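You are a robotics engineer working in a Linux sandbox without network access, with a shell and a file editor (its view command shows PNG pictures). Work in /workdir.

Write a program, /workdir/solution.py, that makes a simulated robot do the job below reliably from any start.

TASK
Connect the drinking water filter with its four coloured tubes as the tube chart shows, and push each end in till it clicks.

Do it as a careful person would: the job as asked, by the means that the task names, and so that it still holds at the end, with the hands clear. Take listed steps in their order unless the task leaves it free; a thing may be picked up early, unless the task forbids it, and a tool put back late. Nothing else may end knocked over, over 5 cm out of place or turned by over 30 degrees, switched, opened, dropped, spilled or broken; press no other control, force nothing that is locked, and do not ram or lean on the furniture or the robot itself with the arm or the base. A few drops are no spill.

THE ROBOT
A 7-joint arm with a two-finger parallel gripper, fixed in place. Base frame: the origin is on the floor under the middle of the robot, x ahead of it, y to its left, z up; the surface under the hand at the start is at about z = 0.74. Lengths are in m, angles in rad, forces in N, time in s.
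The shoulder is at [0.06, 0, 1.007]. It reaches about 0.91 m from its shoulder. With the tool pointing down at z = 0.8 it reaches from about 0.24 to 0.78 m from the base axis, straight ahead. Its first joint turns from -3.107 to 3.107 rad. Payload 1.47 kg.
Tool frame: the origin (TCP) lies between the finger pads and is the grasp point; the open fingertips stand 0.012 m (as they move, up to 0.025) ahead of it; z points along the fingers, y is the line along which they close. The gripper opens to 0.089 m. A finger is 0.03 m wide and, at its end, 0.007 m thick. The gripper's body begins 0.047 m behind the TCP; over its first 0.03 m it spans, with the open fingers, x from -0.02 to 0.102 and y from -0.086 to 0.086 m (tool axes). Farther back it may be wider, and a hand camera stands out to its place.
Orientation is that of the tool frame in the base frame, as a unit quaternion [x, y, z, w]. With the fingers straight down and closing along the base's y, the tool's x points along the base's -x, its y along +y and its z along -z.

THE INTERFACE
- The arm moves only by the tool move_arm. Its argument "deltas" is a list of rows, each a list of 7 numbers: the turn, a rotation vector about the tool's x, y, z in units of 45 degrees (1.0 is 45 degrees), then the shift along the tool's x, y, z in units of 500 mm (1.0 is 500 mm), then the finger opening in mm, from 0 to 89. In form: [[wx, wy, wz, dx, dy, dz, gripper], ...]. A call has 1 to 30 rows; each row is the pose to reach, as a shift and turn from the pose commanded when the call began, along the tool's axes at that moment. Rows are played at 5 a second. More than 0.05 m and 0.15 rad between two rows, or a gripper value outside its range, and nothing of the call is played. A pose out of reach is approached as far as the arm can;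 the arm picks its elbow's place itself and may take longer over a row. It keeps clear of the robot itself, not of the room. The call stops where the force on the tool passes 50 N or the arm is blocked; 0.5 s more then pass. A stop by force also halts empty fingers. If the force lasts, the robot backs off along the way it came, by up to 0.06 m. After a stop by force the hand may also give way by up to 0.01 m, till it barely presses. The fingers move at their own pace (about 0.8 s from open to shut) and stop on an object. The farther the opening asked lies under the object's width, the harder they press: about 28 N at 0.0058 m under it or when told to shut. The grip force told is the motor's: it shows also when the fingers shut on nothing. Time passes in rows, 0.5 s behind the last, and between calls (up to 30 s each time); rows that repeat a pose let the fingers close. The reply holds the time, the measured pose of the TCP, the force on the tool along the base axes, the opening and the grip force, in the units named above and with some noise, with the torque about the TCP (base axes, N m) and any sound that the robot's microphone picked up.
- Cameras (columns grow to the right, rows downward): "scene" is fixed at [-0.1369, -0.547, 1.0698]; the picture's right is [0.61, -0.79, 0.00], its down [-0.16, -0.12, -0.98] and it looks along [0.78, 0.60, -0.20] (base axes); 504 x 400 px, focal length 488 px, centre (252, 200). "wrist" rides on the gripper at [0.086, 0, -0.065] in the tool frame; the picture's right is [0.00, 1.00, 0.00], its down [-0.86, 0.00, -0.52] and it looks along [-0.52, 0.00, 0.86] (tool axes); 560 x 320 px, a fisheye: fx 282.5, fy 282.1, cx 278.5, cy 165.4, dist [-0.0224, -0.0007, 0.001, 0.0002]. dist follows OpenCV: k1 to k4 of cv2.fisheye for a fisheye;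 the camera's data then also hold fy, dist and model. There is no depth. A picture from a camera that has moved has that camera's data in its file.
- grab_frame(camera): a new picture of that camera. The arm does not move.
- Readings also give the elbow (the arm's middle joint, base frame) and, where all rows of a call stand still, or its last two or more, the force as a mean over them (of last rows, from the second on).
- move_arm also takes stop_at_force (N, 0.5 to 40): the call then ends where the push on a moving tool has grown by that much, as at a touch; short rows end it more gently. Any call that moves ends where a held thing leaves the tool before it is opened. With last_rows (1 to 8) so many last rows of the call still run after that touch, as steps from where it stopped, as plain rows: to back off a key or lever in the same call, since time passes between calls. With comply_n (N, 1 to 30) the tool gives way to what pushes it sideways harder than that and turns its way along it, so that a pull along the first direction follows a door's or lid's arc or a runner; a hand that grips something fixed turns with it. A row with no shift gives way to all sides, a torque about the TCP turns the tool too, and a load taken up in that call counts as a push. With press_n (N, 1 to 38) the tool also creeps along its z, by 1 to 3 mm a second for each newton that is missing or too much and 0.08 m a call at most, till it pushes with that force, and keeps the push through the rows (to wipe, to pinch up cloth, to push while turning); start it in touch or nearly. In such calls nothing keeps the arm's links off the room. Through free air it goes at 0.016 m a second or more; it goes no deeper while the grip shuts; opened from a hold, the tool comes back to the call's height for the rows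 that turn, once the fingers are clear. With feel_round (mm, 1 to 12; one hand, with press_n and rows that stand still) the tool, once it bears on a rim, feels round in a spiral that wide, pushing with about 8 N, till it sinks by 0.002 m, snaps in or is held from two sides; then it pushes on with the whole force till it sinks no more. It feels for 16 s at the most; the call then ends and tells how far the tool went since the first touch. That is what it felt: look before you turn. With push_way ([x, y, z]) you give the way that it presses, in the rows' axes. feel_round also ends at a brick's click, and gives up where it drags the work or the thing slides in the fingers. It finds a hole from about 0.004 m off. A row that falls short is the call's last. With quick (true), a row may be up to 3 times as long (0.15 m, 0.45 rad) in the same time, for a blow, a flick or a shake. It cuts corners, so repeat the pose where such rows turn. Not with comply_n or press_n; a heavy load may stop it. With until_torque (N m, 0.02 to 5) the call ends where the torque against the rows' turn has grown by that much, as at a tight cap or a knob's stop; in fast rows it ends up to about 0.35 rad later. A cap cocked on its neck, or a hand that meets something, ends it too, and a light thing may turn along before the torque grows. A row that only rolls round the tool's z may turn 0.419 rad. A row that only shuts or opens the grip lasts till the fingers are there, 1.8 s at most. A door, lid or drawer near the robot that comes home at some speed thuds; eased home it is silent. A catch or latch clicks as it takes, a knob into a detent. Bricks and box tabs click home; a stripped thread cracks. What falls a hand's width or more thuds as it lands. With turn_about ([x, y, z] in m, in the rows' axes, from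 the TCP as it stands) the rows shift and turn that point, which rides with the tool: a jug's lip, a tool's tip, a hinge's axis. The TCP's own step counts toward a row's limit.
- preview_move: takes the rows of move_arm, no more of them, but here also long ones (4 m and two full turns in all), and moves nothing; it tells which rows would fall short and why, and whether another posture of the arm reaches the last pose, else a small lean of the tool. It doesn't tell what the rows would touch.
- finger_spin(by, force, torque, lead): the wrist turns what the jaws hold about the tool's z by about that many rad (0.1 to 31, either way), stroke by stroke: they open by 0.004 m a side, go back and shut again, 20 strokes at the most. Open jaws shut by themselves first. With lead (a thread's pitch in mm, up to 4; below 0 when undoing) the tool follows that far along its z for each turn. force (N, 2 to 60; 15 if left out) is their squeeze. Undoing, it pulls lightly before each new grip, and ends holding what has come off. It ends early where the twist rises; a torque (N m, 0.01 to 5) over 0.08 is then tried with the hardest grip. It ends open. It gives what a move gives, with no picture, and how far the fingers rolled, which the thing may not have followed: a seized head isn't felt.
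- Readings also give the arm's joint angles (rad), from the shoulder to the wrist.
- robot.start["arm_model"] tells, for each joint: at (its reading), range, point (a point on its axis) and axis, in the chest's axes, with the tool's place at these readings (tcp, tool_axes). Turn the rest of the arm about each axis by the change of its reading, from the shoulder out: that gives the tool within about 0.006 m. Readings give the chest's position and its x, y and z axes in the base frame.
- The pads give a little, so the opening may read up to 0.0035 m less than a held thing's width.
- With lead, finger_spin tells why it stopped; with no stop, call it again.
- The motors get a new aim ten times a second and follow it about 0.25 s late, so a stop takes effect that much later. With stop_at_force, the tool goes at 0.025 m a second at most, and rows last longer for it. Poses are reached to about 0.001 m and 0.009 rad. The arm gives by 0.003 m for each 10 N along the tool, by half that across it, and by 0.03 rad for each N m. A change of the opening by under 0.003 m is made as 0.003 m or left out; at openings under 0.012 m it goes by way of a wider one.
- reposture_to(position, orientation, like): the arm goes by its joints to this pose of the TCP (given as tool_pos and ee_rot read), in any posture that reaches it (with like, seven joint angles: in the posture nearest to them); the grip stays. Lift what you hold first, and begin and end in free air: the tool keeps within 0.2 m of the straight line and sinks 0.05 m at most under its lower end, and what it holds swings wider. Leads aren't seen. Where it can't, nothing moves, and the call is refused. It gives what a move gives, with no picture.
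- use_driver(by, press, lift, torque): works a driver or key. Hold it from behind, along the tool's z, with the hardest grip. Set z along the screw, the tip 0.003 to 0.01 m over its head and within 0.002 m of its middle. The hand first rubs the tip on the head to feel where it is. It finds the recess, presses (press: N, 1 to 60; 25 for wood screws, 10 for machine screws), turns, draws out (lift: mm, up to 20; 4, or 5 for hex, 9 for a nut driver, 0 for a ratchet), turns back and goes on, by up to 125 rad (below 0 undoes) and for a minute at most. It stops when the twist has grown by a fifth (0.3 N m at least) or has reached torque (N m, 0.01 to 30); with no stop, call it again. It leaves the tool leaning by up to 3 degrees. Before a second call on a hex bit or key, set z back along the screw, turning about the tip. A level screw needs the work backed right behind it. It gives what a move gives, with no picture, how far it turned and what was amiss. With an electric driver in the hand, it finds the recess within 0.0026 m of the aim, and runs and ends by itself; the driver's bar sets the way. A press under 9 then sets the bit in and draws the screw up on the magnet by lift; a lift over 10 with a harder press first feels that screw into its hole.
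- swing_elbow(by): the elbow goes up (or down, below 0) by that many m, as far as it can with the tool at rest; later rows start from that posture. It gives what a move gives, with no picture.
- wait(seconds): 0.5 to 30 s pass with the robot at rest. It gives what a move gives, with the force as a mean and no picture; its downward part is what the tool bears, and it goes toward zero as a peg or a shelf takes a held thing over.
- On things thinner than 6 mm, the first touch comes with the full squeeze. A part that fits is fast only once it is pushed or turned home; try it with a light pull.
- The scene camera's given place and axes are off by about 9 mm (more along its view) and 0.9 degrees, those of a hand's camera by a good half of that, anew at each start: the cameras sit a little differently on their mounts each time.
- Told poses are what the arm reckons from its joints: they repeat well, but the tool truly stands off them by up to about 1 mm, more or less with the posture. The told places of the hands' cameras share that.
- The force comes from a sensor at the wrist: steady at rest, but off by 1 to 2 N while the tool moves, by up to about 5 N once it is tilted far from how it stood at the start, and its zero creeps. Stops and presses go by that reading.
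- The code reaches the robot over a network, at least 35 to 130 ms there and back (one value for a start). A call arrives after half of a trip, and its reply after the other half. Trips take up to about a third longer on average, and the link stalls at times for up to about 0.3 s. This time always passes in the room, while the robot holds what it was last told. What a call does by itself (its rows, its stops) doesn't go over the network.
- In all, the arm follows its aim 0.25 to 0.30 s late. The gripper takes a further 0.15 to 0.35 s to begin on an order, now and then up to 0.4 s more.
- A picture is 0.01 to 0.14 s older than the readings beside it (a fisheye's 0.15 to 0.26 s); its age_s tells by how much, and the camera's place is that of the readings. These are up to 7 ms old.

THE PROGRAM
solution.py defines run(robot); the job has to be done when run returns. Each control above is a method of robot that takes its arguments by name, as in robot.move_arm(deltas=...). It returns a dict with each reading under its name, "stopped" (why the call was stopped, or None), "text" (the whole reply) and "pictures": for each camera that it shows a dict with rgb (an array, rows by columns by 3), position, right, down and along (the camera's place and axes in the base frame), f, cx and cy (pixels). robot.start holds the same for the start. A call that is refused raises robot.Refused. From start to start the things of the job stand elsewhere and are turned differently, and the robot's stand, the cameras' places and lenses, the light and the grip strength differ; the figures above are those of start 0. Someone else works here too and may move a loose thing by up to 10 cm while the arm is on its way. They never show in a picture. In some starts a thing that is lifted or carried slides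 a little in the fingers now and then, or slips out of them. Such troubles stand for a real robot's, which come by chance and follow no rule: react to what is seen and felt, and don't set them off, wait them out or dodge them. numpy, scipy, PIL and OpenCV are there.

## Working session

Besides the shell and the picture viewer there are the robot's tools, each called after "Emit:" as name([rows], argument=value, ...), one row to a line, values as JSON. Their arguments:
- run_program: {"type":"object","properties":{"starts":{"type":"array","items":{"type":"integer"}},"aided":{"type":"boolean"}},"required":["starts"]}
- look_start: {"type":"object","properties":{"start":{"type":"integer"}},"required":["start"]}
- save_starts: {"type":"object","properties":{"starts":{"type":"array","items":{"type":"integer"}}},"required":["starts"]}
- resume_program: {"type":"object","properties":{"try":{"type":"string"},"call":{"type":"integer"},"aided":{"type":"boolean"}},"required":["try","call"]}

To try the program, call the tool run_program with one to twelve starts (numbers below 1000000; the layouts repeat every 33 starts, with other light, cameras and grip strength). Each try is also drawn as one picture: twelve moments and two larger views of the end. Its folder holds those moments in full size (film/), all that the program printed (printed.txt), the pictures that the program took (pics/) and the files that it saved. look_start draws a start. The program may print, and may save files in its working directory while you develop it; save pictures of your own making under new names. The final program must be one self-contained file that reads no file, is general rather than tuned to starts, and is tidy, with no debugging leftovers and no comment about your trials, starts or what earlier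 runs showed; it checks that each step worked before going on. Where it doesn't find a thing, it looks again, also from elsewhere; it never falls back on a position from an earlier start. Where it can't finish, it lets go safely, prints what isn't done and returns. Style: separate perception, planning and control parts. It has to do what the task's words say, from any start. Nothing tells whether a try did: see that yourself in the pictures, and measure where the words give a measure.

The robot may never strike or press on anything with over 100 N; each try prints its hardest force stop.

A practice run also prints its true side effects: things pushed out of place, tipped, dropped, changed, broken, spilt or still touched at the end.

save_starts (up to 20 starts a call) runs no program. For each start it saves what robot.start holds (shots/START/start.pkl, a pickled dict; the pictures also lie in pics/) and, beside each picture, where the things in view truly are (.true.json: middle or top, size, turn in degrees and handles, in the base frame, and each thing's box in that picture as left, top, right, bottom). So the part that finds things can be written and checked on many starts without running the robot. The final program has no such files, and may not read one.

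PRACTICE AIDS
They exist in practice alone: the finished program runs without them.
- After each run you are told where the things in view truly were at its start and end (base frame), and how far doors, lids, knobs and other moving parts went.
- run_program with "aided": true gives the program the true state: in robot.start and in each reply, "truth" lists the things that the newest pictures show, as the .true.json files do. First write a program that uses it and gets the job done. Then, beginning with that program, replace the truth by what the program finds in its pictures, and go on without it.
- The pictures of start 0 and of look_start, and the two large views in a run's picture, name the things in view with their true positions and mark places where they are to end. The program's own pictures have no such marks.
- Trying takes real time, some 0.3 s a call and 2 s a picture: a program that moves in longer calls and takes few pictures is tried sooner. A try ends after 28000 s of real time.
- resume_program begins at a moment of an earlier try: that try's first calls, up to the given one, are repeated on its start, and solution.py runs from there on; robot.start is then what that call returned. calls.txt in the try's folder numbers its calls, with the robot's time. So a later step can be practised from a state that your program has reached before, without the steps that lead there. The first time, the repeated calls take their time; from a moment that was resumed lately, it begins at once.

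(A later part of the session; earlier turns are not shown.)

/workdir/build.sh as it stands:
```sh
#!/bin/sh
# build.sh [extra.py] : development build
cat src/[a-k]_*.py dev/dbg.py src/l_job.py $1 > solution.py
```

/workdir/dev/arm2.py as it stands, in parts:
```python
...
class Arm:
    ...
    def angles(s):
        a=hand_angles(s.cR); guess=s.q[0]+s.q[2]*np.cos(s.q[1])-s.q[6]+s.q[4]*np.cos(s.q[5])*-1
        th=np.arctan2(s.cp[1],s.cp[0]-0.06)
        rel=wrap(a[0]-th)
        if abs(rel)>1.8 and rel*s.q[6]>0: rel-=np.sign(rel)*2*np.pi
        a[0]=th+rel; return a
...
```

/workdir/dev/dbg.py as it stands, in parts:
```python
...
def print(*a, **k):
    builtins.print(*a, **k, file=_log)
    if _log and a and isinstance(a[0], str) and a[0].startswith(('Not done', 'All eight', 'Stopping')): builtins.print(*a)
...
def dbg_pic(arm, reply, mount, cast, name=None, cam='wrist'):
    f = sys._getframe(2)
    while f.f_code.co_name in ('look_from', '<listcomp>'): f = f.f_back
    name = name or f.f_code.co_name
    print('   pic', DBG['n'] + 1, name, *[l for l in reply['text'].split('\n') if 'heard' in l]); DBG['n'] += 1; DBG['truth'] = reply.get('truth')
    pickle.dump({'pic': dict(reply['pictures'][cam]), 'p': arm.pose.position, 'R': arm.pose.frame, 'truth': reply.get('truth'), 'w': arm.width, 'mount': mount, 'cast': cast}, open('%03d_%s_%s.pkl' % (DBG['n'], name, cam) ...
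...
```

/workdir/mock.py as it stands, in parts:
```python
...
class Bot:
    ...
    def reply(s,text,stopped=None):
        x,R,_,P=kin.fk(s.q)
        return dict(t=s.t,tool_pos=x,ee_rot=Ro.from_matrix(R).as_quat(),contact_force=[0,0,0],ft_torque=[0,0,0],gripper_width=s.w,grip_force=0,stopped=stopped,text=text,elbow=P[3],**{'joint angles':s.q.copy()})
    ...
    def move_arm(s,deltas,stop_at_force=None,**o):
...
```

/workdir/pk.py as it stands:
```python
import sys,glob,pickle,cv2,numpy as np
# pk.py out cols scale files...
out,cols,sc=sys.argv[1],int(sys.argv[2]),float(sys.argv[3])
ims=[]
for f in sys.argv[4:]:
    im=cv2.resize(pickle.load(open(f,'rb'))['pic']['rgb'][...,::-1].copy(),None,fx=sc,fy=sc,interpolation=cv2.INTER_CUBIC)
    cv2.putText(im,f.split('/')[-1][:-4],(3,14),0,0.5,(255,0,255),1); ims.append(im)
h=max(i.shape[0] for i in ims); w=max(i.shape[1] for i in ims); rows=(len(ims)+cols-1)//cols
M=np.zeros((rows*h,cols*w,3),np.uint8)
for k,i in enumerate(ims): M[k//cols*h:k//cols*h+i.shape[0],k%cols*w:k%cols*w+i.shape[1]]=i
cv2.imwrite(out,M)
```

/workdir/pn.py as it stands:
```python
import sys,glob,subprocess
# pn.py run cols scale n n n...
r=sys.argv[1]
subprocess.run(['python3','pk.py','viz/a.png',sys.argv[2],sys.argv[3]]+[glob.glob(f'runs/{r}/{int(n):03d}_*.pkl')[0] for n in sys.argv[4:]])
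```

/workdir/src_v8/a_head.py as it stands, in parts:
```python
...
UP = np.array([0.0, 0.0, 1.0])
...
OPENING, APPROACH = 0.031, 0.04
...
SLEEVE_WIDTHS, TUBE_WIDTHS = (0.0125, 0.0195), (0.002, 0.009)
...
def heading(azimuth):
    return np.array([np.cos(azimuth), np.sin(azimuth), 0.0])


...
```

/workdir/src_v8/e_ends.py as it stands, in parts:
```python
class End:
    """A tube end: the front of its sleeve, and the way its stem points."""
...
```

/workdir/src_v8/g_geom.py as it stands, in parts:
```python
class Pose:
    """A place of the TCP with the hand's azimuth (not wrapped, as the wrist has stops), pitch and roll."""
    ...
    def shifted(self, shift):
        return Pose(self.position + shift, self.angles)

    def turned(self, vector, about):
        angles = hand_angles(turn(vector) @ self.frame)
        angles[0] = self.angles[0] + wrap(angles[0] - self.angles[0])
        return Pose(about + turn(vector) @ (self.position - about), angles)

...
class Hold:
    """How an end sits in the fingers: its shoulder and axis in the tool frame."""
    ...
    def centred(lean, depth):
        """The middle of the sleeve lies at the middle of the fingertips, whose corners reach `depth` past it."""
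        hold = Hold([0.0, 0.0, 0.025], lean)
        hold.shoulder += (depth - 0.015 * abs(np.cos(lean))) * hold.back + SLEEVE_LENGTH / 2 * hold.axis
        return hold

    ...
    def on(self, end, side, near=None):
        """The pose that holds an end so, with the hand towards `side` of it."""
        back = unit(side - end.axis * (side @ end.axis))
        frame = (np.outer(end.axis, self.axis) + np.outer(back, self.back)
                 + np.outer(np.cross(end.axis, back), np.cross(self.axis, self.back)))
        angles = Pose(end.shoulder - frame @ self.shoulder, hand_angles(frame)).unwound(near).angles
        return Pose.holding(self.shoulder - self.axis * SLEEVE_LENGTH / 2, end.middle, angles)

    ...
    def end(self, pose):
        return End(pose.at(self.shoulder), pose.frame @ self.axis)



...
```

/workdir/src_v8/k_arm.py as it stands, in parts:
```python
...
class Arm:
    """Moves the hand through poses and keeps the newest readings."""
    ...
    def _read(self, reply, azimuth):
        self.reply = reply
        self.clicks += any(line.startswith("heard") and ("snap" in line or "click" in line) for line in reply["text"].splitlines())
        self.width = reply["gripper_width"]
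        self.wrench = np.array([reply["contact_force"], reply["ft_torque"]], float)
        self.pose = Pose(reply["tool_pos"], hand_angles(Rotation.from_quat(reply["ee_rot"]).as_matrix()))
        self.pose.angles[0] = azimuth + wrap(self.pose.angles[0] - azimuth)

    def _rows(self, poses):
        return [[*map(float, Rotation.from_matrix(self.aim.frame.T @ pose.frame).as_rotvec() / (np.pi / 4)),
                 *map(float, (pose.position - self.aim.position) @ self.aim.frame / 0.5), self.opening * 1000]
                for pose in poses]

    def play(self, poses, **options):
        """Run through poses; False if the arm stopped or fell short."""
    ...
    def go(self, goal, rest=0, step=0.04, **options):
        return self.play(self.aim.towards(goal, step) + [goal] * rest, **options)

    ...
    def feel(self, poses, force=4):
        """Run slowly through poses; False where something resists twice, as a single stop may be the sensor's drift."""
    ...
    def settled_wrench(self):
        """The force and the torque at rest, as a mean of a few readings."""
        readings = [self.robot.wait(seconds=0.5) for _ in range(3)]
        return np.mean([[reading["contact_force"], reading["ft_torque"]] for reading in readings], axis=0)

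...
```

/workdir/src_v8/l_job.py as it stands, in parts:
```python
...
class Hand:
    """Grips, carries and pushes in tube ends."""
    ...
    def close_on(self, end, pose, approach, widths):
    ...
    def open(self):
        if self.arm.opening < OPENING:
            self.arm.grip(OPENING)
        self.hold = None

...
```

```bash
cd /workdir && cat > dev/e12.py <<'E'

WHICH, MOVES = 'outer', [(0.0, 0.04, 0.01), (0.0, 0.04, 0.0), (0.0, 0.04, 0.0), (-0.02, 0.04, 0.0), (-0.05, 0.0, 0.03), (-0.05, 0, 0.05), (0, 0, 0.08)]
def run(robot):
    arm = Arm(robot); arm.pose.angles[0] = arm.aim.angles[0] = np.radians(167); arm.opening = OPENING
    hand = Hand(arm)
    def snap(tag):
        r = robot.grab_frame(camera='scene')
        dbg_pic(arm, r, np.zeros(6), np.ones(3), tag, 'scene')
        builtins.print(tag, arm.pose.position.round(3), arm.settled_wrench().round(1).tolist()[0], [(t['name'], t['centre'], t.get('yaw')) for t in r['truth'] if 'chart' in t['name'] or t['name'] == 'yellow tube'])
    c, yaw = {'outer': ([0.623, 0.365, 0.748], -100), 'inner': ([0.616, 0.319, 0.748], -103)}[WHICH]
    axis = heading(np.radians(yaw - 90)); end = End(np.array(c) + 0.0054 * axis, axis)
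    pose = Hold.centred(np.radians(85), 0.0052).on(end, UP, arm.aim.angles[0])
    arm.go(pose.shifted(UP * 0.04)); snap('start')
    hand.close_on(end, pose, UP, SLEEVE_WIDTHS)
    for k, move in enumerate(MOVES):
        arm.feel([arm.aim.shifted(move)] * 2, 5); snap('s%d' % k)
E
sh build.sh dev/e12.py
```

```text
(no output)
```

Emit:
resume_program(try="027_start33", call=20, aided=true)

```text
start 33: the program ran to its end; ended at 93 s after 43 calls; force stops 0; side effects: purifier yellow tube a is still touched; picture: runs/028_start33/film.png
truly, at the start (base frame, m): red tube middle [0.707, -0.275, 0.744]; red tube end middle [0.609, -0.3, 0.747], turned -63.0 degrees; red tube end middle [0.629, -0.339, 0.747], turned -63.0 degrees; yellow tube middle [0.745, 0.319, 0.746]; yellow tube end middle [0.623, 0.365, 0.748], turned -100.0 degrees; yellow tube end middle [0.616, 0.319, 0.748], turned -103.0 degrees; green tube middle [0.618, -0.199, 0.744]; green tube end middle [0.486, -0.211, 0.747], turned -61.0 degrees; green tube end middle [0.507, -0.25, 0.747], turned -61.0 degrees; blue tube middle [0.561, 0.492, 0.744]; blue tube end middle [0.461, 0.481, 0.747], turned -71.0 degrees; blue tube end middle [0.475, 0.44, 0.747], turned -71.0 degrees; drinking water filter middle [0.552, 0.044, 0.778], turned -89.0 degrees
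truly, at the end (base frame, m): red tube middle [0.707, -0.275, 0.744]; red tube end middle [0.609, -0.3, 0.747], turned -63.0 degrees; red tube end middle [0.629, -0.339, 0.747], turned -63.0 degrees; yellow tube middle [0.639, 0.353, 0.812]; yellow tube end middle [0.515, 0.434, 0.923], turned -100.0 degrees; yellow tube end middle [0.55, 0.268, 0.748], turned -81.0 degrees; green tube middle [0.618, -0.199, 0.744]; green tube end middle [0.486, -0.211, 0.747], turned -61.0 degrees; green tube end middle [0.507, -0.25, 0.747], turned -61.0 degrees; blue tube middle [0.561, 0.492, 0.744]; blue tube end middle [0.461, 0.481, 0.747], turned -71.0 degrees; blue tube end middle [0.475, 0.44, 0.747], turned -71.0 degrees; drinking water filter middle [0.552, 0.044, 0.778], turned -89.0 degrees; tube chart middle [0.805, 0.112, 0.873], turned -84.0 degrees
start [0.632 0.363 0.809] [0.1, 0.0, -0.2] [('yellow tube', [0.745, 0.319, 0.746], None), ('tube chart', [0.843, 0.081, 0.873], -91.0)]
s0 [0.632 0.403 0.784] [0.3, -0.1, -0.3] [('yellow tube', [0.743, 0.333, 0.75], None), ('tube chart', [0.843, 0.081, 0.873], -91.0)]
s1 [0.631 0.422 0.783] [0.3, -0.2, -0.1] [('yellow tube', [0.741, 0.341, 0.751], None), ('tube chart', [0.843, 0.081, 0.873], -91.0)]
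s2 [0.63  0.423 0.784] [0.4, -0.2, -0.2] [('yellow tube', [0.741, 0.341, 0.751], None), ('tube chart', [0.843, 0.081, 0.873], -91.0)]
s3 [0.624 0.434 0.785] [0.3, -0.3, -0.2] [('yellow tube', [0.737, 0.347, 0.752], None), ('tube chart', [0.843, 0.081, 0.873], -91.0)]
s4 [0.574 0.433 0.814] [0.5, -0.2, -0.3] [('yellow tube', [0.71, 0.353, 0.766], None), ('tube chart', [0.842, 0.081, 0.873], -91.0)]
s5 [0.525 0.433 0.864] [0.6, -0.3, -0.5] [('yellow tube', [0.674, 0.354, 0.787], None)]
s6 [0.524 0.433 0.944] [0.6, -0.4, -1.0] [('yellow tube', [0.639, 0.353, 0.812], None), ('tube chart', [0.805, 0.112, 0.873], -84.0)]
```

```bash
cd /workdir && python - <<'E'
s=open('dev/e12.py').read()
s=s.replace("[(0.0, 0.04, 0.01), (0.0, 0.04, 0.0), (0.0, 0.04, 0.0), (-0.02, 0.04, 0.0), (-0.05, 0.0, 0.03), (-0.05, 0, 0.05), (0, 0, 0.08)]",
"[(0.63, 0.38, 0.79), (0.64, 0.43, 0.79), (0.64, 0.47, 0.79), (0.63, 0.50, 0.79), (0.62, 0.53, 0.79), (0.60, 0.56, 0.79), (0.58, 0.59, 0.79)]")
s=s.replace("arm.feel([arm.aim.shifted(move)] * 2, 5)","arm.feel([Pose(move, np.radians([205, -55]))] * 2, 5)")
open('dev/e12.py','w').write(s)
E
sh build.sh dev/e12.py
```

```text
(no output)
```

Emit:
resume_program(try="027_start33", call=20, aided=true)

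```text
start 33: the program ran to its end; ended at 93 s after 43 calls; force stops 0; side effects: purifier yellow tube a is still touched; picture: runs/029_start33/film.png
truly, at the start (base frame, m): red tube middle [0.707, -0.275, 0.744]; red tube end middle [0.609, -0.3, 0.747], turned -63.0 degrees; red tube end middle [0.629, -0.339, 0.747], turned -63.0 degrees; yellow tube middle [0.745, 0.319, 0.746]; yellow tube end middle [0.623, 0.365, 0.748], turned -100.0 degrees; yellow tube end middle [0.616, 0.319, 0.748], turned -103.0 degrees; green tube middle [0.618, -0.199, 0.744]; green tube end middle [0.486, -0.211, 0.747], turned -61.0 degrees; green tube end middle [0.507, -0.25, 0.747], turned -61.0 degrees; blue tube middle [0.561, 0.492, 0.744]; blue tube end middle [0.461, 0.481, 0.747], turned -71.0 degrees; blue tube end middle [0.475, 0.44, 0.747], turned -71.0 degrees; drinking water filter middle [0.552, 0.044, 0.778], turned -89.0 degrees
truly, at the end (base frame, m): red tube middle [0.707, -0.275, 0.744]; red tube end middle [0.609, -0.3, 0.747], turned -63.0 degrees; red tube end middle [0.629, -0.339, 0.747], turned -63.0 degrees; yellow tube middle [0.678, 0.451, 0.78]; yellow tube end middle [0.594, 0.594, 0.772], turned -73.0 degrees; green tube middle [0.618, -0.199, 0.744]; green tube end middle [0.486, -0.211, 0.747], turned -61.0 degrees; green tube end middle [0.507, -0.25, 0.747], turned -61.0 degrees; blue tube middle [0.56, 0.492, 0.744]; blue tube end middle [0.46, 0.482, 0.747], turned -71.0 degrees; blue tube end middle [0.475, 0.44, 0.747], turned -71.0 degrees; pillar middle [0.68, 0.875, 0.825], turned -90.0 degrees; pillar rest middle [0.68, 0.9, 0.751], turned -90.0 degrees; candle middle [0.573, 0.927, 0.781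], turned -90.0 degrees; candle middle [0.527, 0.927, 0.781], turned -90.0 degrees; pillar middle [0.68, 0.925, 0.825], turned -90.0 degrees
start [0.632 0.364 0.808] [0.1, 0.0, -0.1] [('yellow tube', [0.745, 0.319, 0.746], None), ('tube chart', [0.843, 0.081, 0.873], -91.0)]
s0 [0.63 0.38 0.79] [0.2, -0.4, -0.6] [('yellow tube', [0.74, 0.332, 0.783], None), ('tube chart', [0.843, 0.081, 0.873], -91.0)]
s1 [0.64 0.43 0.79] [0.2, -0.6, -0.5] [('yellow tube', [0.74, 0.35, 0.782], None), ('tube chart', [0.842, 0.081, 0.873], -91.0)]
s2 [0.64 0.47 0.79] [0.3, -0.9, -0.7] [('yellow tube', [0.735, 0.366, 0.782], None), ('tube chart', [0.842, 0.082, 0.873], -91.0)]
s3 [0.63  0.499 0.791] [0.3, -0.9, -0.5] [('yellow tube', [0.725, 0.38, 0.783], None), ('tube chart', [0.84, 0.097, 0.874], -91.0)]
s4 [0.62  0.529 0.791] [0.4, -1.2, -0.7] [('yellow tube', [0.714, 0.397, 0.781], None)]
s5 [0.6  0.56 0.79] [0.4, -1.2, -0.7] [('yellow tube', [0.696, 0.423, 0.78], None)]
s6 [0.58  0.589 0.791] [0.6, -1.1, -0.6] [('yellow tube', [0.678, 0.451, 0.78], None)]
```

```bash
cd /workdir && python pn.py 029_start33 3 1.0 1 2 4 6 7 8
```

```text
(no output)
```

View /workdir/viz/a.png

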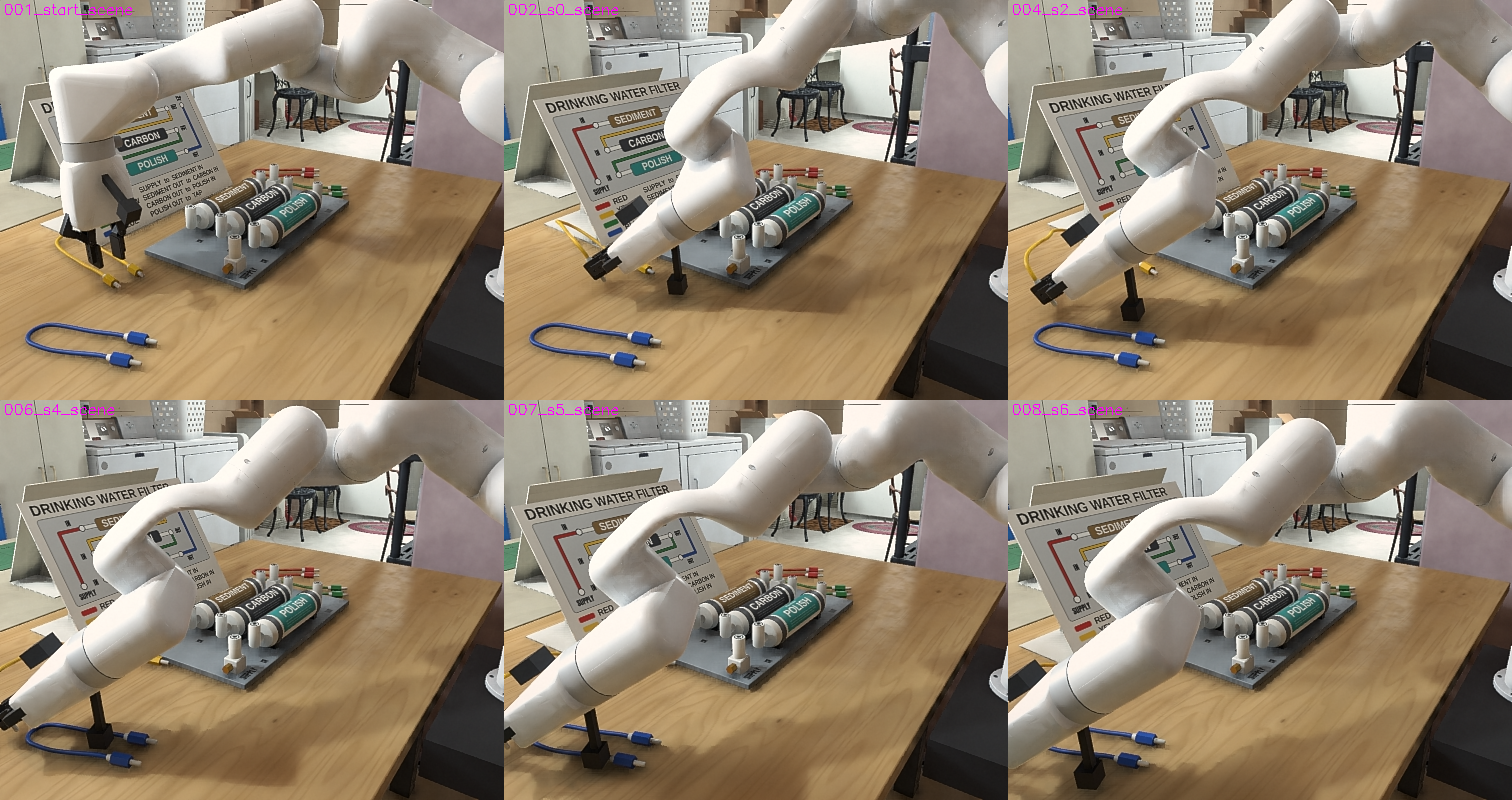

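```bash
cd /workdir && cat > dev/e12.py <<'E'

def run(robot):
    arm = Arm(robot); arm.pose.angles[0] = arm.aim.angles[0] = np.radians(167); arm.opening = OPENING
    hand = Hand(arm)
    def snap(tag):
        r = robot.grab_frame(camera='scene')
        dbg_pic(arm, r, np.zeros(6), np.ones(3), tag, 'scene')
        builtins.print(tag, arm.pose.position.round(3), arm.settled_wrench().round(1).tolist()[0], [(t['name'], t['centre'], t.get('yaw')) for t in r['truth'] if 'chart' in t['name'] or t['name'] == 'yellow tube'])
    c, yaw = {'outer': ([0.623, 0.365, 0.748], -100), 'inner': ([0.616, 0.319, 0.748], -103)}['inner']
    axis = heading(np.radians(yaw - 90)); end = End(np.array(c) + 0.0054 * axis, axis)
    pose = Hold.centred(np.radians(85), 0.0052).on(end, UP, arm.aim.angles[0])
    arm.go(pose.shifted(UP * 0.04)); snap('start')
    hand.close_on(end, pose, UP, SLEEVE_WIDTHS)
    arm.feel([arm.aim.shifted([0.0, 0.0, 0.02])] * 2, 5); snap('up')
    arm.feel([arm.aim.shifted([0.02, 0.03, 0.0])] * 2, 5); snap('slack')
    goal = arm.aim.shifted([-0.09, 0.045, 0.0])
    arm._read(robot.move_arm(deltas=arm._rows([goal] * 3), quick=True), arm.aim.angles[0]); arm.aim = goal
    builtins.print(arm.reply['text'][-200:]); snap('tug')
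    for k in range(3):
        arm.feel([arm.aim.shifted([-0.03, 0.015, 0.0])] * 2, 5); snap('s%d' % k)
E
sh build.sh dev/e12.py
```

```text
(no output)
```

Emit:
resume_program(try="027_start33", call=20, aided=true)

```text
start 33: the program ran to its end; ended at 85 s after 39 calls; force stops 0; side effects: purifier yellow tube b is still touched; picture: runs/030_start33/film.png
truly, at the start (base frame, m): red tube middle [0.707, -0.275, 0.744]; red tube end middle [0.609, -0.3, 0.747], turned -63.0 degrees; red tube end middle [0.629, -0.339, 0.747], turned -63.0 degrees; yellow tube middle [0.745, 0.319, 0.746]; yellow tube end middle [0.623, 0.365, 0.748], turned -100.0 degrees; yellow tube end middle [0.616, 0.319, 0.748], turned -103.0 degrees; green tube middle [0.618, -0.199, 0.744]; green tube end middle [0.486, -0.211, 0.747], turned -61.0 degrees; green tube end middle [0.507, -0.25, 0.747], turned -61.0 degrees; blue tube middle [0.561, 0.492, 0.744]; blue tube end middle [0.461, 0.481, 0.747], turned -71.0 degrees; blue tube end middle [0.475, 0.44, 0.747], turned -71.0 degrees; drinking water filter middle [0.552, 0.044, 0.778], turned -89.0 degrees
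truly, at the end (base frame, m): red tube middle [0.707, -0.275, 0.744]; red tube end middle [0.609, -0.3, 0.747], turned -63.0 degrees; red tube end middle [0.629, -0.339, 0.747], turned -63.0 degrees; yellow tube middle [0.581, 0.424, 0.752]; yellow tube end middle [0.457, 0.414, 0.748], turned -77.0 degrees; yellow tube end middle [0.456, 0.437, 0.773], turned -103.0 degrees; green tube middle [0.618, -0.199, 0.744]; green tube end middle [0.486, -0.211, 0.747], turned -61.0 degrees; green tube end middle [0.507, -0.25, 0.747], turned -61.0 degrees; blue tube middle [0.561, 0.492, 0.744]; blue tube end middle [0.461, 0.481, 0.747], turned -71.0 degrees; blue tube end middle [0.475, 0.44, 0.747], turned -71.0 degrees; tube chart middle [0.773, 0.221, 0.873], turned -72.0 degrees; drinking water filter middle [0.552, 0.044, 0.778], turned -89.0 degrees
start [0.624 0.316 0.809] [0.0, 0.2, -0.1] [('yellow tube', [0.745, 0.319, 0.746], None), ('tube chart', [0.843, 0.081, 0.873], -91.0)]
up [0.625 0.317 0.794] [0.6, -0.2, -0.8] [('yellow tube', [0.742, 0.318, 0.75], None), ('tube chart', [0.84, 0.08, 0.873], -90.0)]
slack [0.645 0.346 0.794] [-0.1, -0.3, -0.6] [('yellow tube', [0.748, 0.325, 0.75], None), ('tube chart', [0.843, 0.082, 0.873], -91.0)]
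15, -1.939]
elbow: [0.314, 0.069, 1.1469]
joints allow a turn about the tool's z of: [5.585, -1.222]
chest position: [0.0, -0.0, 1.0069]
chest axes: [[1.0, 0.0, 0.0], [0.0, 1.0, 0.0], [0.0, 0.0, 1.0]]
tug [0.554 0.392 0.794] [-0.2, -0.1, -0.5] [('yellow tube', [0.66, 0.391, 0.75], None), ('tube chart', [0.778, 0.157, 0.873], -87.0)]
s0 [0.526 0.406 0.794] [1.0, -0.5, -0.8] [('yellow tube', [0.636, 0.399, 0.75], None), ('tube chart', [0.766, 0.177, 0.873], -83.0)]
s1 [0.495 0.421 0.794] [0.2, 0.0, -0.3] [('yellow tube', [0.606, 0.427, 0.751], None), ('tube chart', [0.773, 0.221, 0.873], -72.0)]
s2 [0.465 0.436 0.793] [0.2, -0.1, -0.3] [('yellow tube', [0.581, 0.424, 0.752], None), ('tube chart', [0.773, 0.221, 0.873], -72.0)]
```

```bash
cd /workdir && python - <<'E'
s=open('dev/e12.py').read()
i=s.index("    arm.feel([arm.aim.shifted([0.0, 0.0, 0.02])]")
s=s[:i]+'''    pinch = np.array([0.722, 0.300, 0.748])
    base = arm.aim
    def at(yaw, rise, twist, slack=0.0):
        p = base.shifted(-axis * slack).turned(axis * twist, end.middle).turned(np.cross(axis, UP) * rise, pinch).turned(UP * yaw, pinch)
        return p
    arm.play([at(0, 0.25, 0)] * 2); snap('up')
    for k, yaw in enumerate((-0.3, -0.6, -0.8)):
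        for rep in range(4):
            arm.play([at(yaw, 0.25, 0.7, 0.004), at(yaw, 0.25, 0.7, 0.004), at(yaw, 0.25, -0.7, 0.004), at(yaw, 0.25, -0.7, 0.004)])
        arm.play([at(yaw, 0.25, 0, 0.004)] * 2); snap('t%d' % k)
    arm.play([at(0, 0.25, 0)] * 2); snap('back')
    for k in range(2):
        arm.feel([arm.aim.shifted([-0.015, 0.005, 0.0])] * 2, 5); snap('s%d' % k)
'''
open('dev/e12.py','w').write(s)
E
sh build.sh dev/e12.py
```

```text
(no output)
```

Emit:
resume_program(try="027_start33", call=20, aided=true)

```text
start 33: the program ran to its end; ended at 97 s after 55 calls; force stops 0; side effects: purifier yellow tube b is still touched; picture: runs/031_start33/film.png
truly, at the start (base frame, m): red tube middle [0.707, -0.275, 0.744]; red tube end middle [0.609, -0.3, 0.747], turned -63.0 degrees; red tube end middle [0.629, -0.339, 0.747], turned -63.0 degrees; yellow tube middle [0.745, 0.319, 0.746]; yellow tube end middle [0.623, 0.365, 0.748], turned -100.0 degrees; yellow tube end middle [0.616, 0.319, 0.748], turned -103.0 degrees; green tube middle [0.618, -0.199, 0.744]; green tube end middle [0.486, -0.211, 0.747], turned -61.0 degrees; green tube end middle [0.507, -0.25, 0.747], turned -61.0 degrees; blue tube middle [0.561, 0.492, 0.744]; blue tube end middle [0.461, 0.481, 0.747], turned -71.0 degrees; blue tube end middle [0.475, 0.44, 0.747], turned -71.0 degrees; drinking water filter middle [0.552, 0.044, 0.778], turned -89.0 degrees
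truly, at the end (base frame, m): red tube middle [0.707, -0.275, 0.744]; red tube end middle [0.609, -0.3, 0.747], turned -63.0 degrees; red tube end middle [0.629, -0.339, 0.747], turned -63.0 degrees; yellow tube middle [0.713, 0.321, 0.75]; yellow tube end middle [0.595, 0.378, 0.748], turned -104.0 degrees; yellow tube end middle [0.59, 0.327, 0.781], turned -98.0 degrees; green tube middle [0.618, -0.199, 0.744]; green tube end middle [0.486, -0.211, 0.747], turned -61.0 degrees; green tube end middle [0.507, -0.25, 0.747], turned -61.0 degrees; blue tube middle [0.561, 0.492, 0.744]; blue tube end middle [0.461, 0.481, 0.747], turned -71.0 degrees; blue tube end middle [0.475, 0.44, 0.747], turned -71.0 degrees; drinking water filter middle [0.552, 0.044, 0.778], turned -89.0 degrees; tube chart middle [0.819, 0.087, 0.873], turned -87.0 degrees
start [0.624 0.316 0.809] [0.0, 0.2, -0.1] [('yellow tube', [0.745, 0.319, 0.746], None), ('tube chart', [0.843, 0.081, 0.873], -91.0)]
up [0.634 0.315 0.797] [0.5, 0.1, -0.4] [('yellow tube', [0.745, 0.319, 0.749], None), ('tube chart', [0.842, 0.081, 0.873], -90.0)]
t0 [0.645 0.338 0.798] [-0.8, 0.6, 0.1] [('yellow tube', [0.745, 0.321, 0.749], None), ('tube chart', [0.842, 0.081, 0.873], -90.0)]
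t1 [0.66  0.359 0.796] [-0.5, 0.3, -0.2] [('yellow tube', [0.747, 0.323, 0.749], None), ('tube chart', [0.842, 0.081, 0.873], -91.0)]
t2 [0.674 0.369 0.798] [-0.6, 0.5, 0.0] [('yellow tube', [0.748, 0.324, 0.749], None), ('tube chart', [0.842, 0.081, 0.873], -91.0)]
back [0.634 0.314 0.798] [0.7, -0.1, -0.5] [('yellow tube', [0.744, 0.319, 0.749], None), ('tube chart', [0.841, 0.08, 0.873], -90.0)]
s0 [0.62  0.32  0.798] [1.0, -0.3, -0.6] [('yellow tube', [0.729, 0.319, 0.75], None), ('tube chart', [0.83, 0.083, 0.873], -88.0)]
s1 [0.604 0.325 0.798] [0.5, -0.4, -0.6] [('yellow tube', [0.713, 0.321, 0.75], None), ('tube chart', [0.819, 0.087, 0.873], -87.0)]
```

```bash
cd /workdir && python lg.py 027_start49 200 1250 n | grep -v "traced\|touch" | cut -c1-170 | head -90
```

```text
 209 p20 PLUGGED yellow SEDIMENT OUT 1 0.001
 215 p22 END found2 green m0.89 [0.396 -0.1772 0.7473] e [0.9 0. 0.3] tilt 90
 215 p22 END found2 green m0.89 [0.4152 -0.2165 0.7458] e [1. -0.2 -0.9] tilt 90
 215 p22 plan 5.5 3.1 lean 53 [-155. 37. -0.] -1
 226 p23The green tube: something is in the fingers' way.
 245 p26 END found2 green m0.89 [0.4152 -0.2168 0.7458] e [1. -0.5 -0.8] tilt 90
 245 p26 END found2 green m0.89 [0.396 -0.1777 0.7475] e [0.9 -0.4 0.5] tilt 90
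 245 p26 plan 8.5 6.2 lean 53 [-155. 37. -0.] -1
 255 p27The green tube: something is in the fingers' way.
 274 p30 END found2 green m0.89 [0.4153 -0.2166 0.7456] e [1.2 -0.2 -1.1] tilt 90
 274 p30 END found2 green m0.89 [0.3961 -0.1774 0.7474] e [1. -0.1 0.4] tilt 90
 274 p30 plan 11.7 9.3 lean 53 [-155. 37. -0.] -1
 274 p30 move [((1.3), 105, ([-155., -15., -0.]), ([0.402, -0.175, 0.77])), None]
 287 p31 drag 0
 336 p33 END found2 green m0.89 [0.3062 0.1556 0.7475] e [1.3 0.8 -0.4] tilt 77
 336 p33 END found2 green m0.87 [0.3248 0.1797 0.753] e [0.5 0.9 -1.3] tilt 104
 336 p33 plan 9.0 1.2 lean 45 [-97. 59. -0.] 1
 348 p34 drag 0
 362 p35 areas [61. 217.]
 362 p35 first POLISH IN 90 -1
 414 p37 PLUGGED green POLISH IN 1 0.001
 t=416.7 [0.5324 0.1585 1.0868] [68 -14 0] q [0.9 0.3 -0.5 1.4 -0.1 1.7 -0.9] el 1.28 heard: thud
 441 p42 END found3 green m0.77 [0.5442 0.1043 0.7657] e [0.8 -1.9 -0.5] tilt 46
 441 p42 cost ((11.6), (1.6))
 441 p42 rearrange way 160 later 3.1
 441 p42 shift 9.8 ((1.6), ([0., 0., 0.]), ([-44., 1., -33.]), 90, ([-0.055, 0.028, -0.01]))
 503 p48 END found3 green m0.77 [0.55 0.1182 0.7661] e [0.8 -1.4 0.] tilt 44
 503 p48 cost ((12.9), (2.6))
 503 p48 rearrange way 163 later 3.0
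 503 p48 shift 11.2 ((2.6), ([0., 0., 0.]), ([-16., -11., -41.]), 90, ([-0.044, 0.02 , -0.01]))
 586 p56The green tube: its free end was not found.
 646 p64The green tube: its free end was not found.
 682 p70 END found3 green m0.69 [0.5538 0.0584 0.7679] e [2.3 1.5 2.6] tilt 48
 697 p72 END found5 green m0.68 [0.5535 0.0566 0.7668] e [2.1 -0.1 1.7] tilt 48
 697 p72 cost None
 697 p72 rearrange way -139 later 6.9
 697 p72 shift 32.9 ((7.4), ([-0.08 , -0.015, 0.05]), ([-34., 23., 22.]), -90, ([-0.056, -0.083, -0.011]))
 784 p79The green tube: its free end was not found.
 817 p85 END found4 green m0.69 [0.4659 0.0215 0.7505] e [1.6 0.1 0.7] tilt 56
 828 p87 END found5 green m0.72 [0.4651 0.0203 0.7501] e [1.1 -0.8 0.3] tilt 56
 828 p87 cost ((12.3), (5.2))
 828 p87 rearrange way -166 later 1.9
 828 p87 shift 9.6 ((5.2), ([0., 0., 0.]), ([147., 7., -16.]), -30, ([-0.032, -0.012, 0.003]))
 828 p87 entry [-0.026 -0.037 0.]
 861 p88The green tube: the fingers have not caught it.
 887 p91 END found2 red m0.92 [0.368 -0.3518 0.7474] e [1.4 -1.4 0.6] tilt 90
 887 p91 END found2 red m0.90 [0.371 -0.395 0.749] e [0.4 -0.6 2.] tilt 90
 887 p91 plan 3.9 1.2 lean 45 [-176. 45. -0.] 1
 914 p92 drag 0
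 928 p93 areas [49. 0.]
 928 p93 first SUPPLY 135 1
 974 p95 PLUGGED red SUPPLY 1 0.002
 998 p100 END found3 red m0.77 [0.551 0.1504 0.7975] e [1.9 0.1 1.8] tilt 12
 998 p100 cost ((1.7), (0.4))
 998 p100 second SEDIMENT IN 1.7 0.4 lean 32 [95. -39. 12.] round -55 to 90 wide 0.0
1063 p103 PLUGGED red SEDIMENT IN 1 0.001
1074 p105 END found2 blue m0.86 [0.4176 0.3141 0.7484] e [1.9 -0.7 1.2] tilt 90
1074 p105 END found2 blue m0.86 [0.4107 0.2717 0.7482] e [2. 0.7 1.] tilt 90
1074 p105 plan 2.7 1.0 lean 39 [171. 51. 0.] -1
1084 p106 drag 0
1097 p107 areas [0. 56.]
1097 p107 first POLISH OUT -165 -1
1145 p109 PLUGGED blue POLISH OUT 1 0.0015000000000000005
1167 p114 END found3 blue m0.84 [0.5382 -0.2064 0.7964] e [0.5 -0.4 0.7] tilt 12
1167 p114 cost ((0.7), (0.2))
1167 p114 second TAP 0.7 0.2 lean 32 [-98. -43. -5.] round 39 to -120 wide 0.0
1222 p117 PLUGGED blue TAP 1 0.0005
1235 p120 inspect {'POLISH OUT': (1.3)}
```

View /workdir/runs/027_start49/film.png

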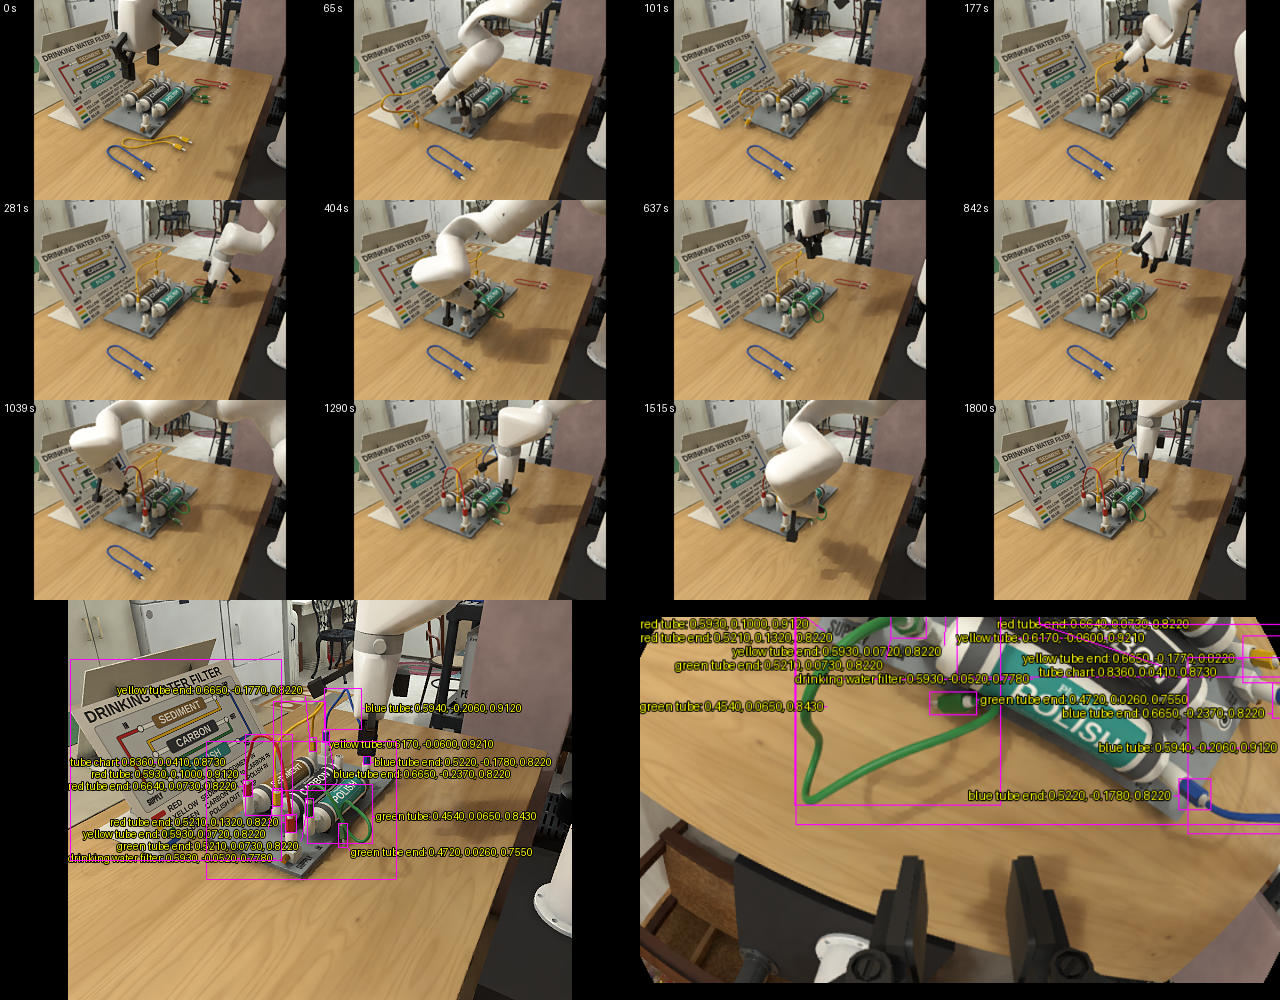

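```bash
cd /workdir && python pn.py 027_start49 3 0.93 35 38 40 42 43 46 49 52 54 83 87 88; python lg.py 027_start49 440 560 | cut -c1-170 | grep -v "^ pic\|STATE"
```

```text
 t=440.9 [0.5433 0.2077 0.8863] [90 -39 0] err [-0.1 0.1 -0.1] F [-0.3, 0.0, 0.3] w 0.0312 q [0.4 0.6 0.3 1.5 -0.7 1.6 -0.7] el 1.22
 END found3 green m0.77 [0.5442 0.1043 0.7657] az+90 5 tilt 44.9 err [0.8 -1.9 -0.5] true yaw -151.0 tilt 46
 retraced 849
 cost ((11.6), (1.6))
 rearrange way 160 later 3.1
 shift 9.8 ((1.6), ([0., 0., 0.]), ([-44., 1., -33.]), 90, ([-0.055, 0.028, -0.01]))
 t=452.7 [0.595 0.1533 0.8874] [-44 1 -27] err [-0.2 0.3 -0.] F [-0.3, 0.4, -0.4] w 0.0312 q [0.4 0.7 -0. 1.2 -0.2 1.6 1.2] el 1.19
 t=454.3 [0.5684 0.1257 0.8281] [-44 1 -33] err [-0.8 0.3 -0.5] F [-0.3, 0.1, 0.0] w 0.0312 q [0.4 0.8 -0. 1.3 -0.2 1.6 1.2] el 1.18
 END take green m0.76 [0.546 0.1057 0.7671] az+90 7 tilt 45.4 err [2.6 -0.5 0.9] true yaw -151.0 tilt 46
 t=456.8 [0.5596 0.1153 0.7933] [-44 1 -32] err [0. -0.5 -0.1] F [-0.3, 0.2, 0.1] w 0.0312 q [0.3 0.8 -0. 1.5 -0.3 1.4 1.2] el 1.18
 t=458.8 [0.5595 0.1154 0.7933] [-43 1 -32] err [-0.1 -0.4 -0.1] F [-0.4, 0.2, 0.0] w 0.0156 q [0.4 0.8 -0. 1.5 -0.3 1.4 1.2] el 1.18
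 t=459.9 [0.5595 0.1154 0.7986] [-43 1 -32] err [-0.1 -0.4 0.2] F [-0.4, 0.2, -0.3] w 0.0156 q [0.4 0.7 -0. 1.5 -0.3 1.4 1.2] el 1.19
 t=472.3 [0.4204 0.1373 0.8163] [47 2 -32] err [-0.5 0.3 -0.3] F [-0.4, 0.2, -0.2] w 0.0156 q [0.4 -0. 0.1 2.6 -1. 0.6 0.6] el 1.30
 t=474.5 [0.4205 0.1374 0.7831] [47 2 -32] err [-0.4 0.4 -0.] F [-0.4, -0.3, -0.2] w 0.0156 q [0.4 0.1 0.1 2.6 -1.2 0.6 0.8] el 1.29
 t=476.3 [0.4209 0.1366 0.7829] [47 2 -32] err [0. -0.4 -0.2] F [-0.3, -0.4, 0.0] w 0.0312 q [0.4 0.1 0.1 2.6 -1.2 0.6 0.8] el 1.29
 t=480.7 [0.3839 0.1685 0.8587] [47 2 -32] err [-0.5 0.1 -0.5] F [-0.2, -0.3, -0.2] w 0.0312 q [0.5 -0.2 0.2 2.6 -0.8 0.8 0.5] el 1.30
 t=483.4 [0.5786 0.1331 1.059] [45 -14 0] err [-0.5 -0.3 0.3] F [-0.3, -0.2, -0.1] w 0.0312 q [0.3 0.4 -0. 1.2 -0.1 1.7 -0.5] el 1.25
 t=487.3 [0.5786 -0.0257 1.0586] [-45 -14 0] err [-0.5 0.1 -0.1] F [-0.2, 0.2, 0.2] w 0.0312 q [0.1 0.3 -0.3 1.3 0.2 1.7 0.6] el 1.27
 t=490.4 [0.456 -0.05 1.0588] [-112 -14 0] err [-0.4 0.3 0.1] F [-0.2, -0.1, -0.1] w 0.0312 q [0.1 -0.3 -0.3 2.1 0.2 1.3 1.7] el 1.30
 traced 3 1117
 t=499.4 [0.5812 0.1871 0.9015] [60 -27 0] err [-0.6 0.1 -0.6] F [-0.1, -0.1, -0.4] w 0.0312 q [0.5 0.7 -0.1 1.3 -0.2 1.6 -0.6] el 1.20
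 t=503.1 [0.5116 0.1869 0.9018] [120 -27 0] err [-0.1 -0.1 -0.3] F [-0.2, 0.0, 0.1] w 0.0312 q [0.5 0.2 0.1 2.1 -0.6 1. -1.2] el 1.29
 END found3 green m0.77 [0.55 0.1182 0.7661] az+90 19 tilt 43.2 err [0.8 -1.4 0.] true yaw -143.0 tilt 44
 retraced 989
 cost ((12.9), (2.6))
 rearrange way 163 later 3.0
 shift 11.2 ((2.6), ([0., 0., 0.]), ([-16., -11., -41.]), 90, ([-0.044, 0.02 , -0.01]))
 t=515.5 [0.567 0.1545 0.8381] [-17 -11 -34] err [-0.1 -0.8 0.1] F [-0.1, -0.1, -0.5] w 0.0312 q [0.6 0.8 -0.2 1.3 -0.2 1.6 0.7] el 1.17
 t=517.0 [0.5666 0.1551 0.8241] [-17 -11 -41] err [-0.5 -0.2 0.1] F [-0.3, 0.1, -0.2] w 0.0312 q [0.6 0.9 -0.2 1.2 -0.2 1.7 0.7] el 1.15
 END take green m0.78 [0.5507 0.1188 0.7676] az+90 21 tilt 44.9 err [1.3 -0.7 1.4] true yaw -143.0 tilt 44
 t=519.6 [0.5567 0.1384 0.7902] [-16 -9 -42] err [-0.4 -0.1 -0.7] F [-0.6, 0.4, 0.0] w 0.0312 q [0.6 0.9 -0.2 1.4 -0.3 1.5 0.7] el 1.16
 t=521.6 [0.5567 0.1381 0.7906] [-16 -9 -42] err [-0.4 -0.4 -0.3] F [-0.4, -1.0, 1.8] w 0.0163 q [0.6 0.9 -0.2 1.4 -0.3 1.5 0.7] el 1.16
 t=522.6 [0.5564 0.1383 0.7959] [-16 -9 -42] err [-0.7 -0.2 0.] F [0.0, 0.0, -0.3] w 0.0163 q [0.6 0.9 -0.2 1.4 -0.3 1.5 0.7] el 1.16
 t=535.5 [0.4087 0.1259 0.814] [74 -9 -42] err [-0.6 -0.5 0.] F [-0.2, 0.4, -0.1] w 0.0163 q [0.7 -0.1 -0.2 2.8 -1.6 0.6 0.6] el 1.30
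 t=537.7 [0.409 0.1258 0.7804] [74 -9 -42] err [-0.3 -0.6 -0.1] F [-0.5, 0.0, 0.2] w 0.0163 q [0.7 0.1 -0.2 2.7 -1.7 0.6 0.8] el 1.30
 t=539.5 [0.409 0.1257 0.7804] [74 -9 -42] err [-0.3 -0.7 -0.1] F [-0.5, 0.0, 0.2] w 0.0312 q [0.7 0.1 -0.2 2.7 -1.7 0.6 0.8] el 1.30
 t=543.9 [0.3536 0.1527 0.8465] [74 -9 -42] err [-0.9 -0.3 -0.2] F [0.0, -0.3, -0.4] w 0.0312 q [0.9 -0.3 -0.1 2.9 -1.2 0.8 0.5] el 1.30
 t=547.0 [0.5034 0.1625 1.0561] [90 -14 0] err [-0.5 0.1 -0.6] F [-0.5, 0.0, -0.7] w 0.0312 q [0.9 0.1 -0.5 1.7 -0.2 1.5 -1.1] el 1.30
 t=550.1 [0.6071 0.093 1.0562] [23 -14 0] err [-0.8 0.1 -0.5] F [-0.1, -0.1, -0.8] w 0.0312 q [0.6 0.6 -0.7 1. 0.3 1.9 -0.4] el 1.22
 t=554.1 [0.5466 -0.0543 1.056] [-67 -14 0] err [-0.4 -0.1 -0.7] F [0.0, 0.2, -0.3] w 0.0312 q [0.7 0.3 -1.1 1.6 0.4 1.6 0.8] el 1.28
 t=555.7 [0.5167 -0.0507 1.0894] [-68 0 0] err [-0.5 0.2 -0.6] F [-0.4, 0.3, -0.5] w 0.0312 q [1. -0.1 -1.1 1.8 -0.1 1.5 1.2] el 1.30
 reposture
 t=558.0 [0.5167 -0.0509 1.0896] [-67 0 0] err [-0.5 -0. -0.4] F [-0.4, 0.3, -0.5] w 0.0312 q [-0.1 -0.1 -0. 1.8 -0. 1.4 1.1] el 1.30
 t=559.6 [0.5469 -0.0538 1.0564] [-67 -14 0] err [-0.1 0.4 -0.3] F [-0.5, 0.2, -0.4] w 0.0312 q [-0.1 0.1 -0.1 1.6 0.2 1.5 0.9] el 1.29
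 traced 3 54
```

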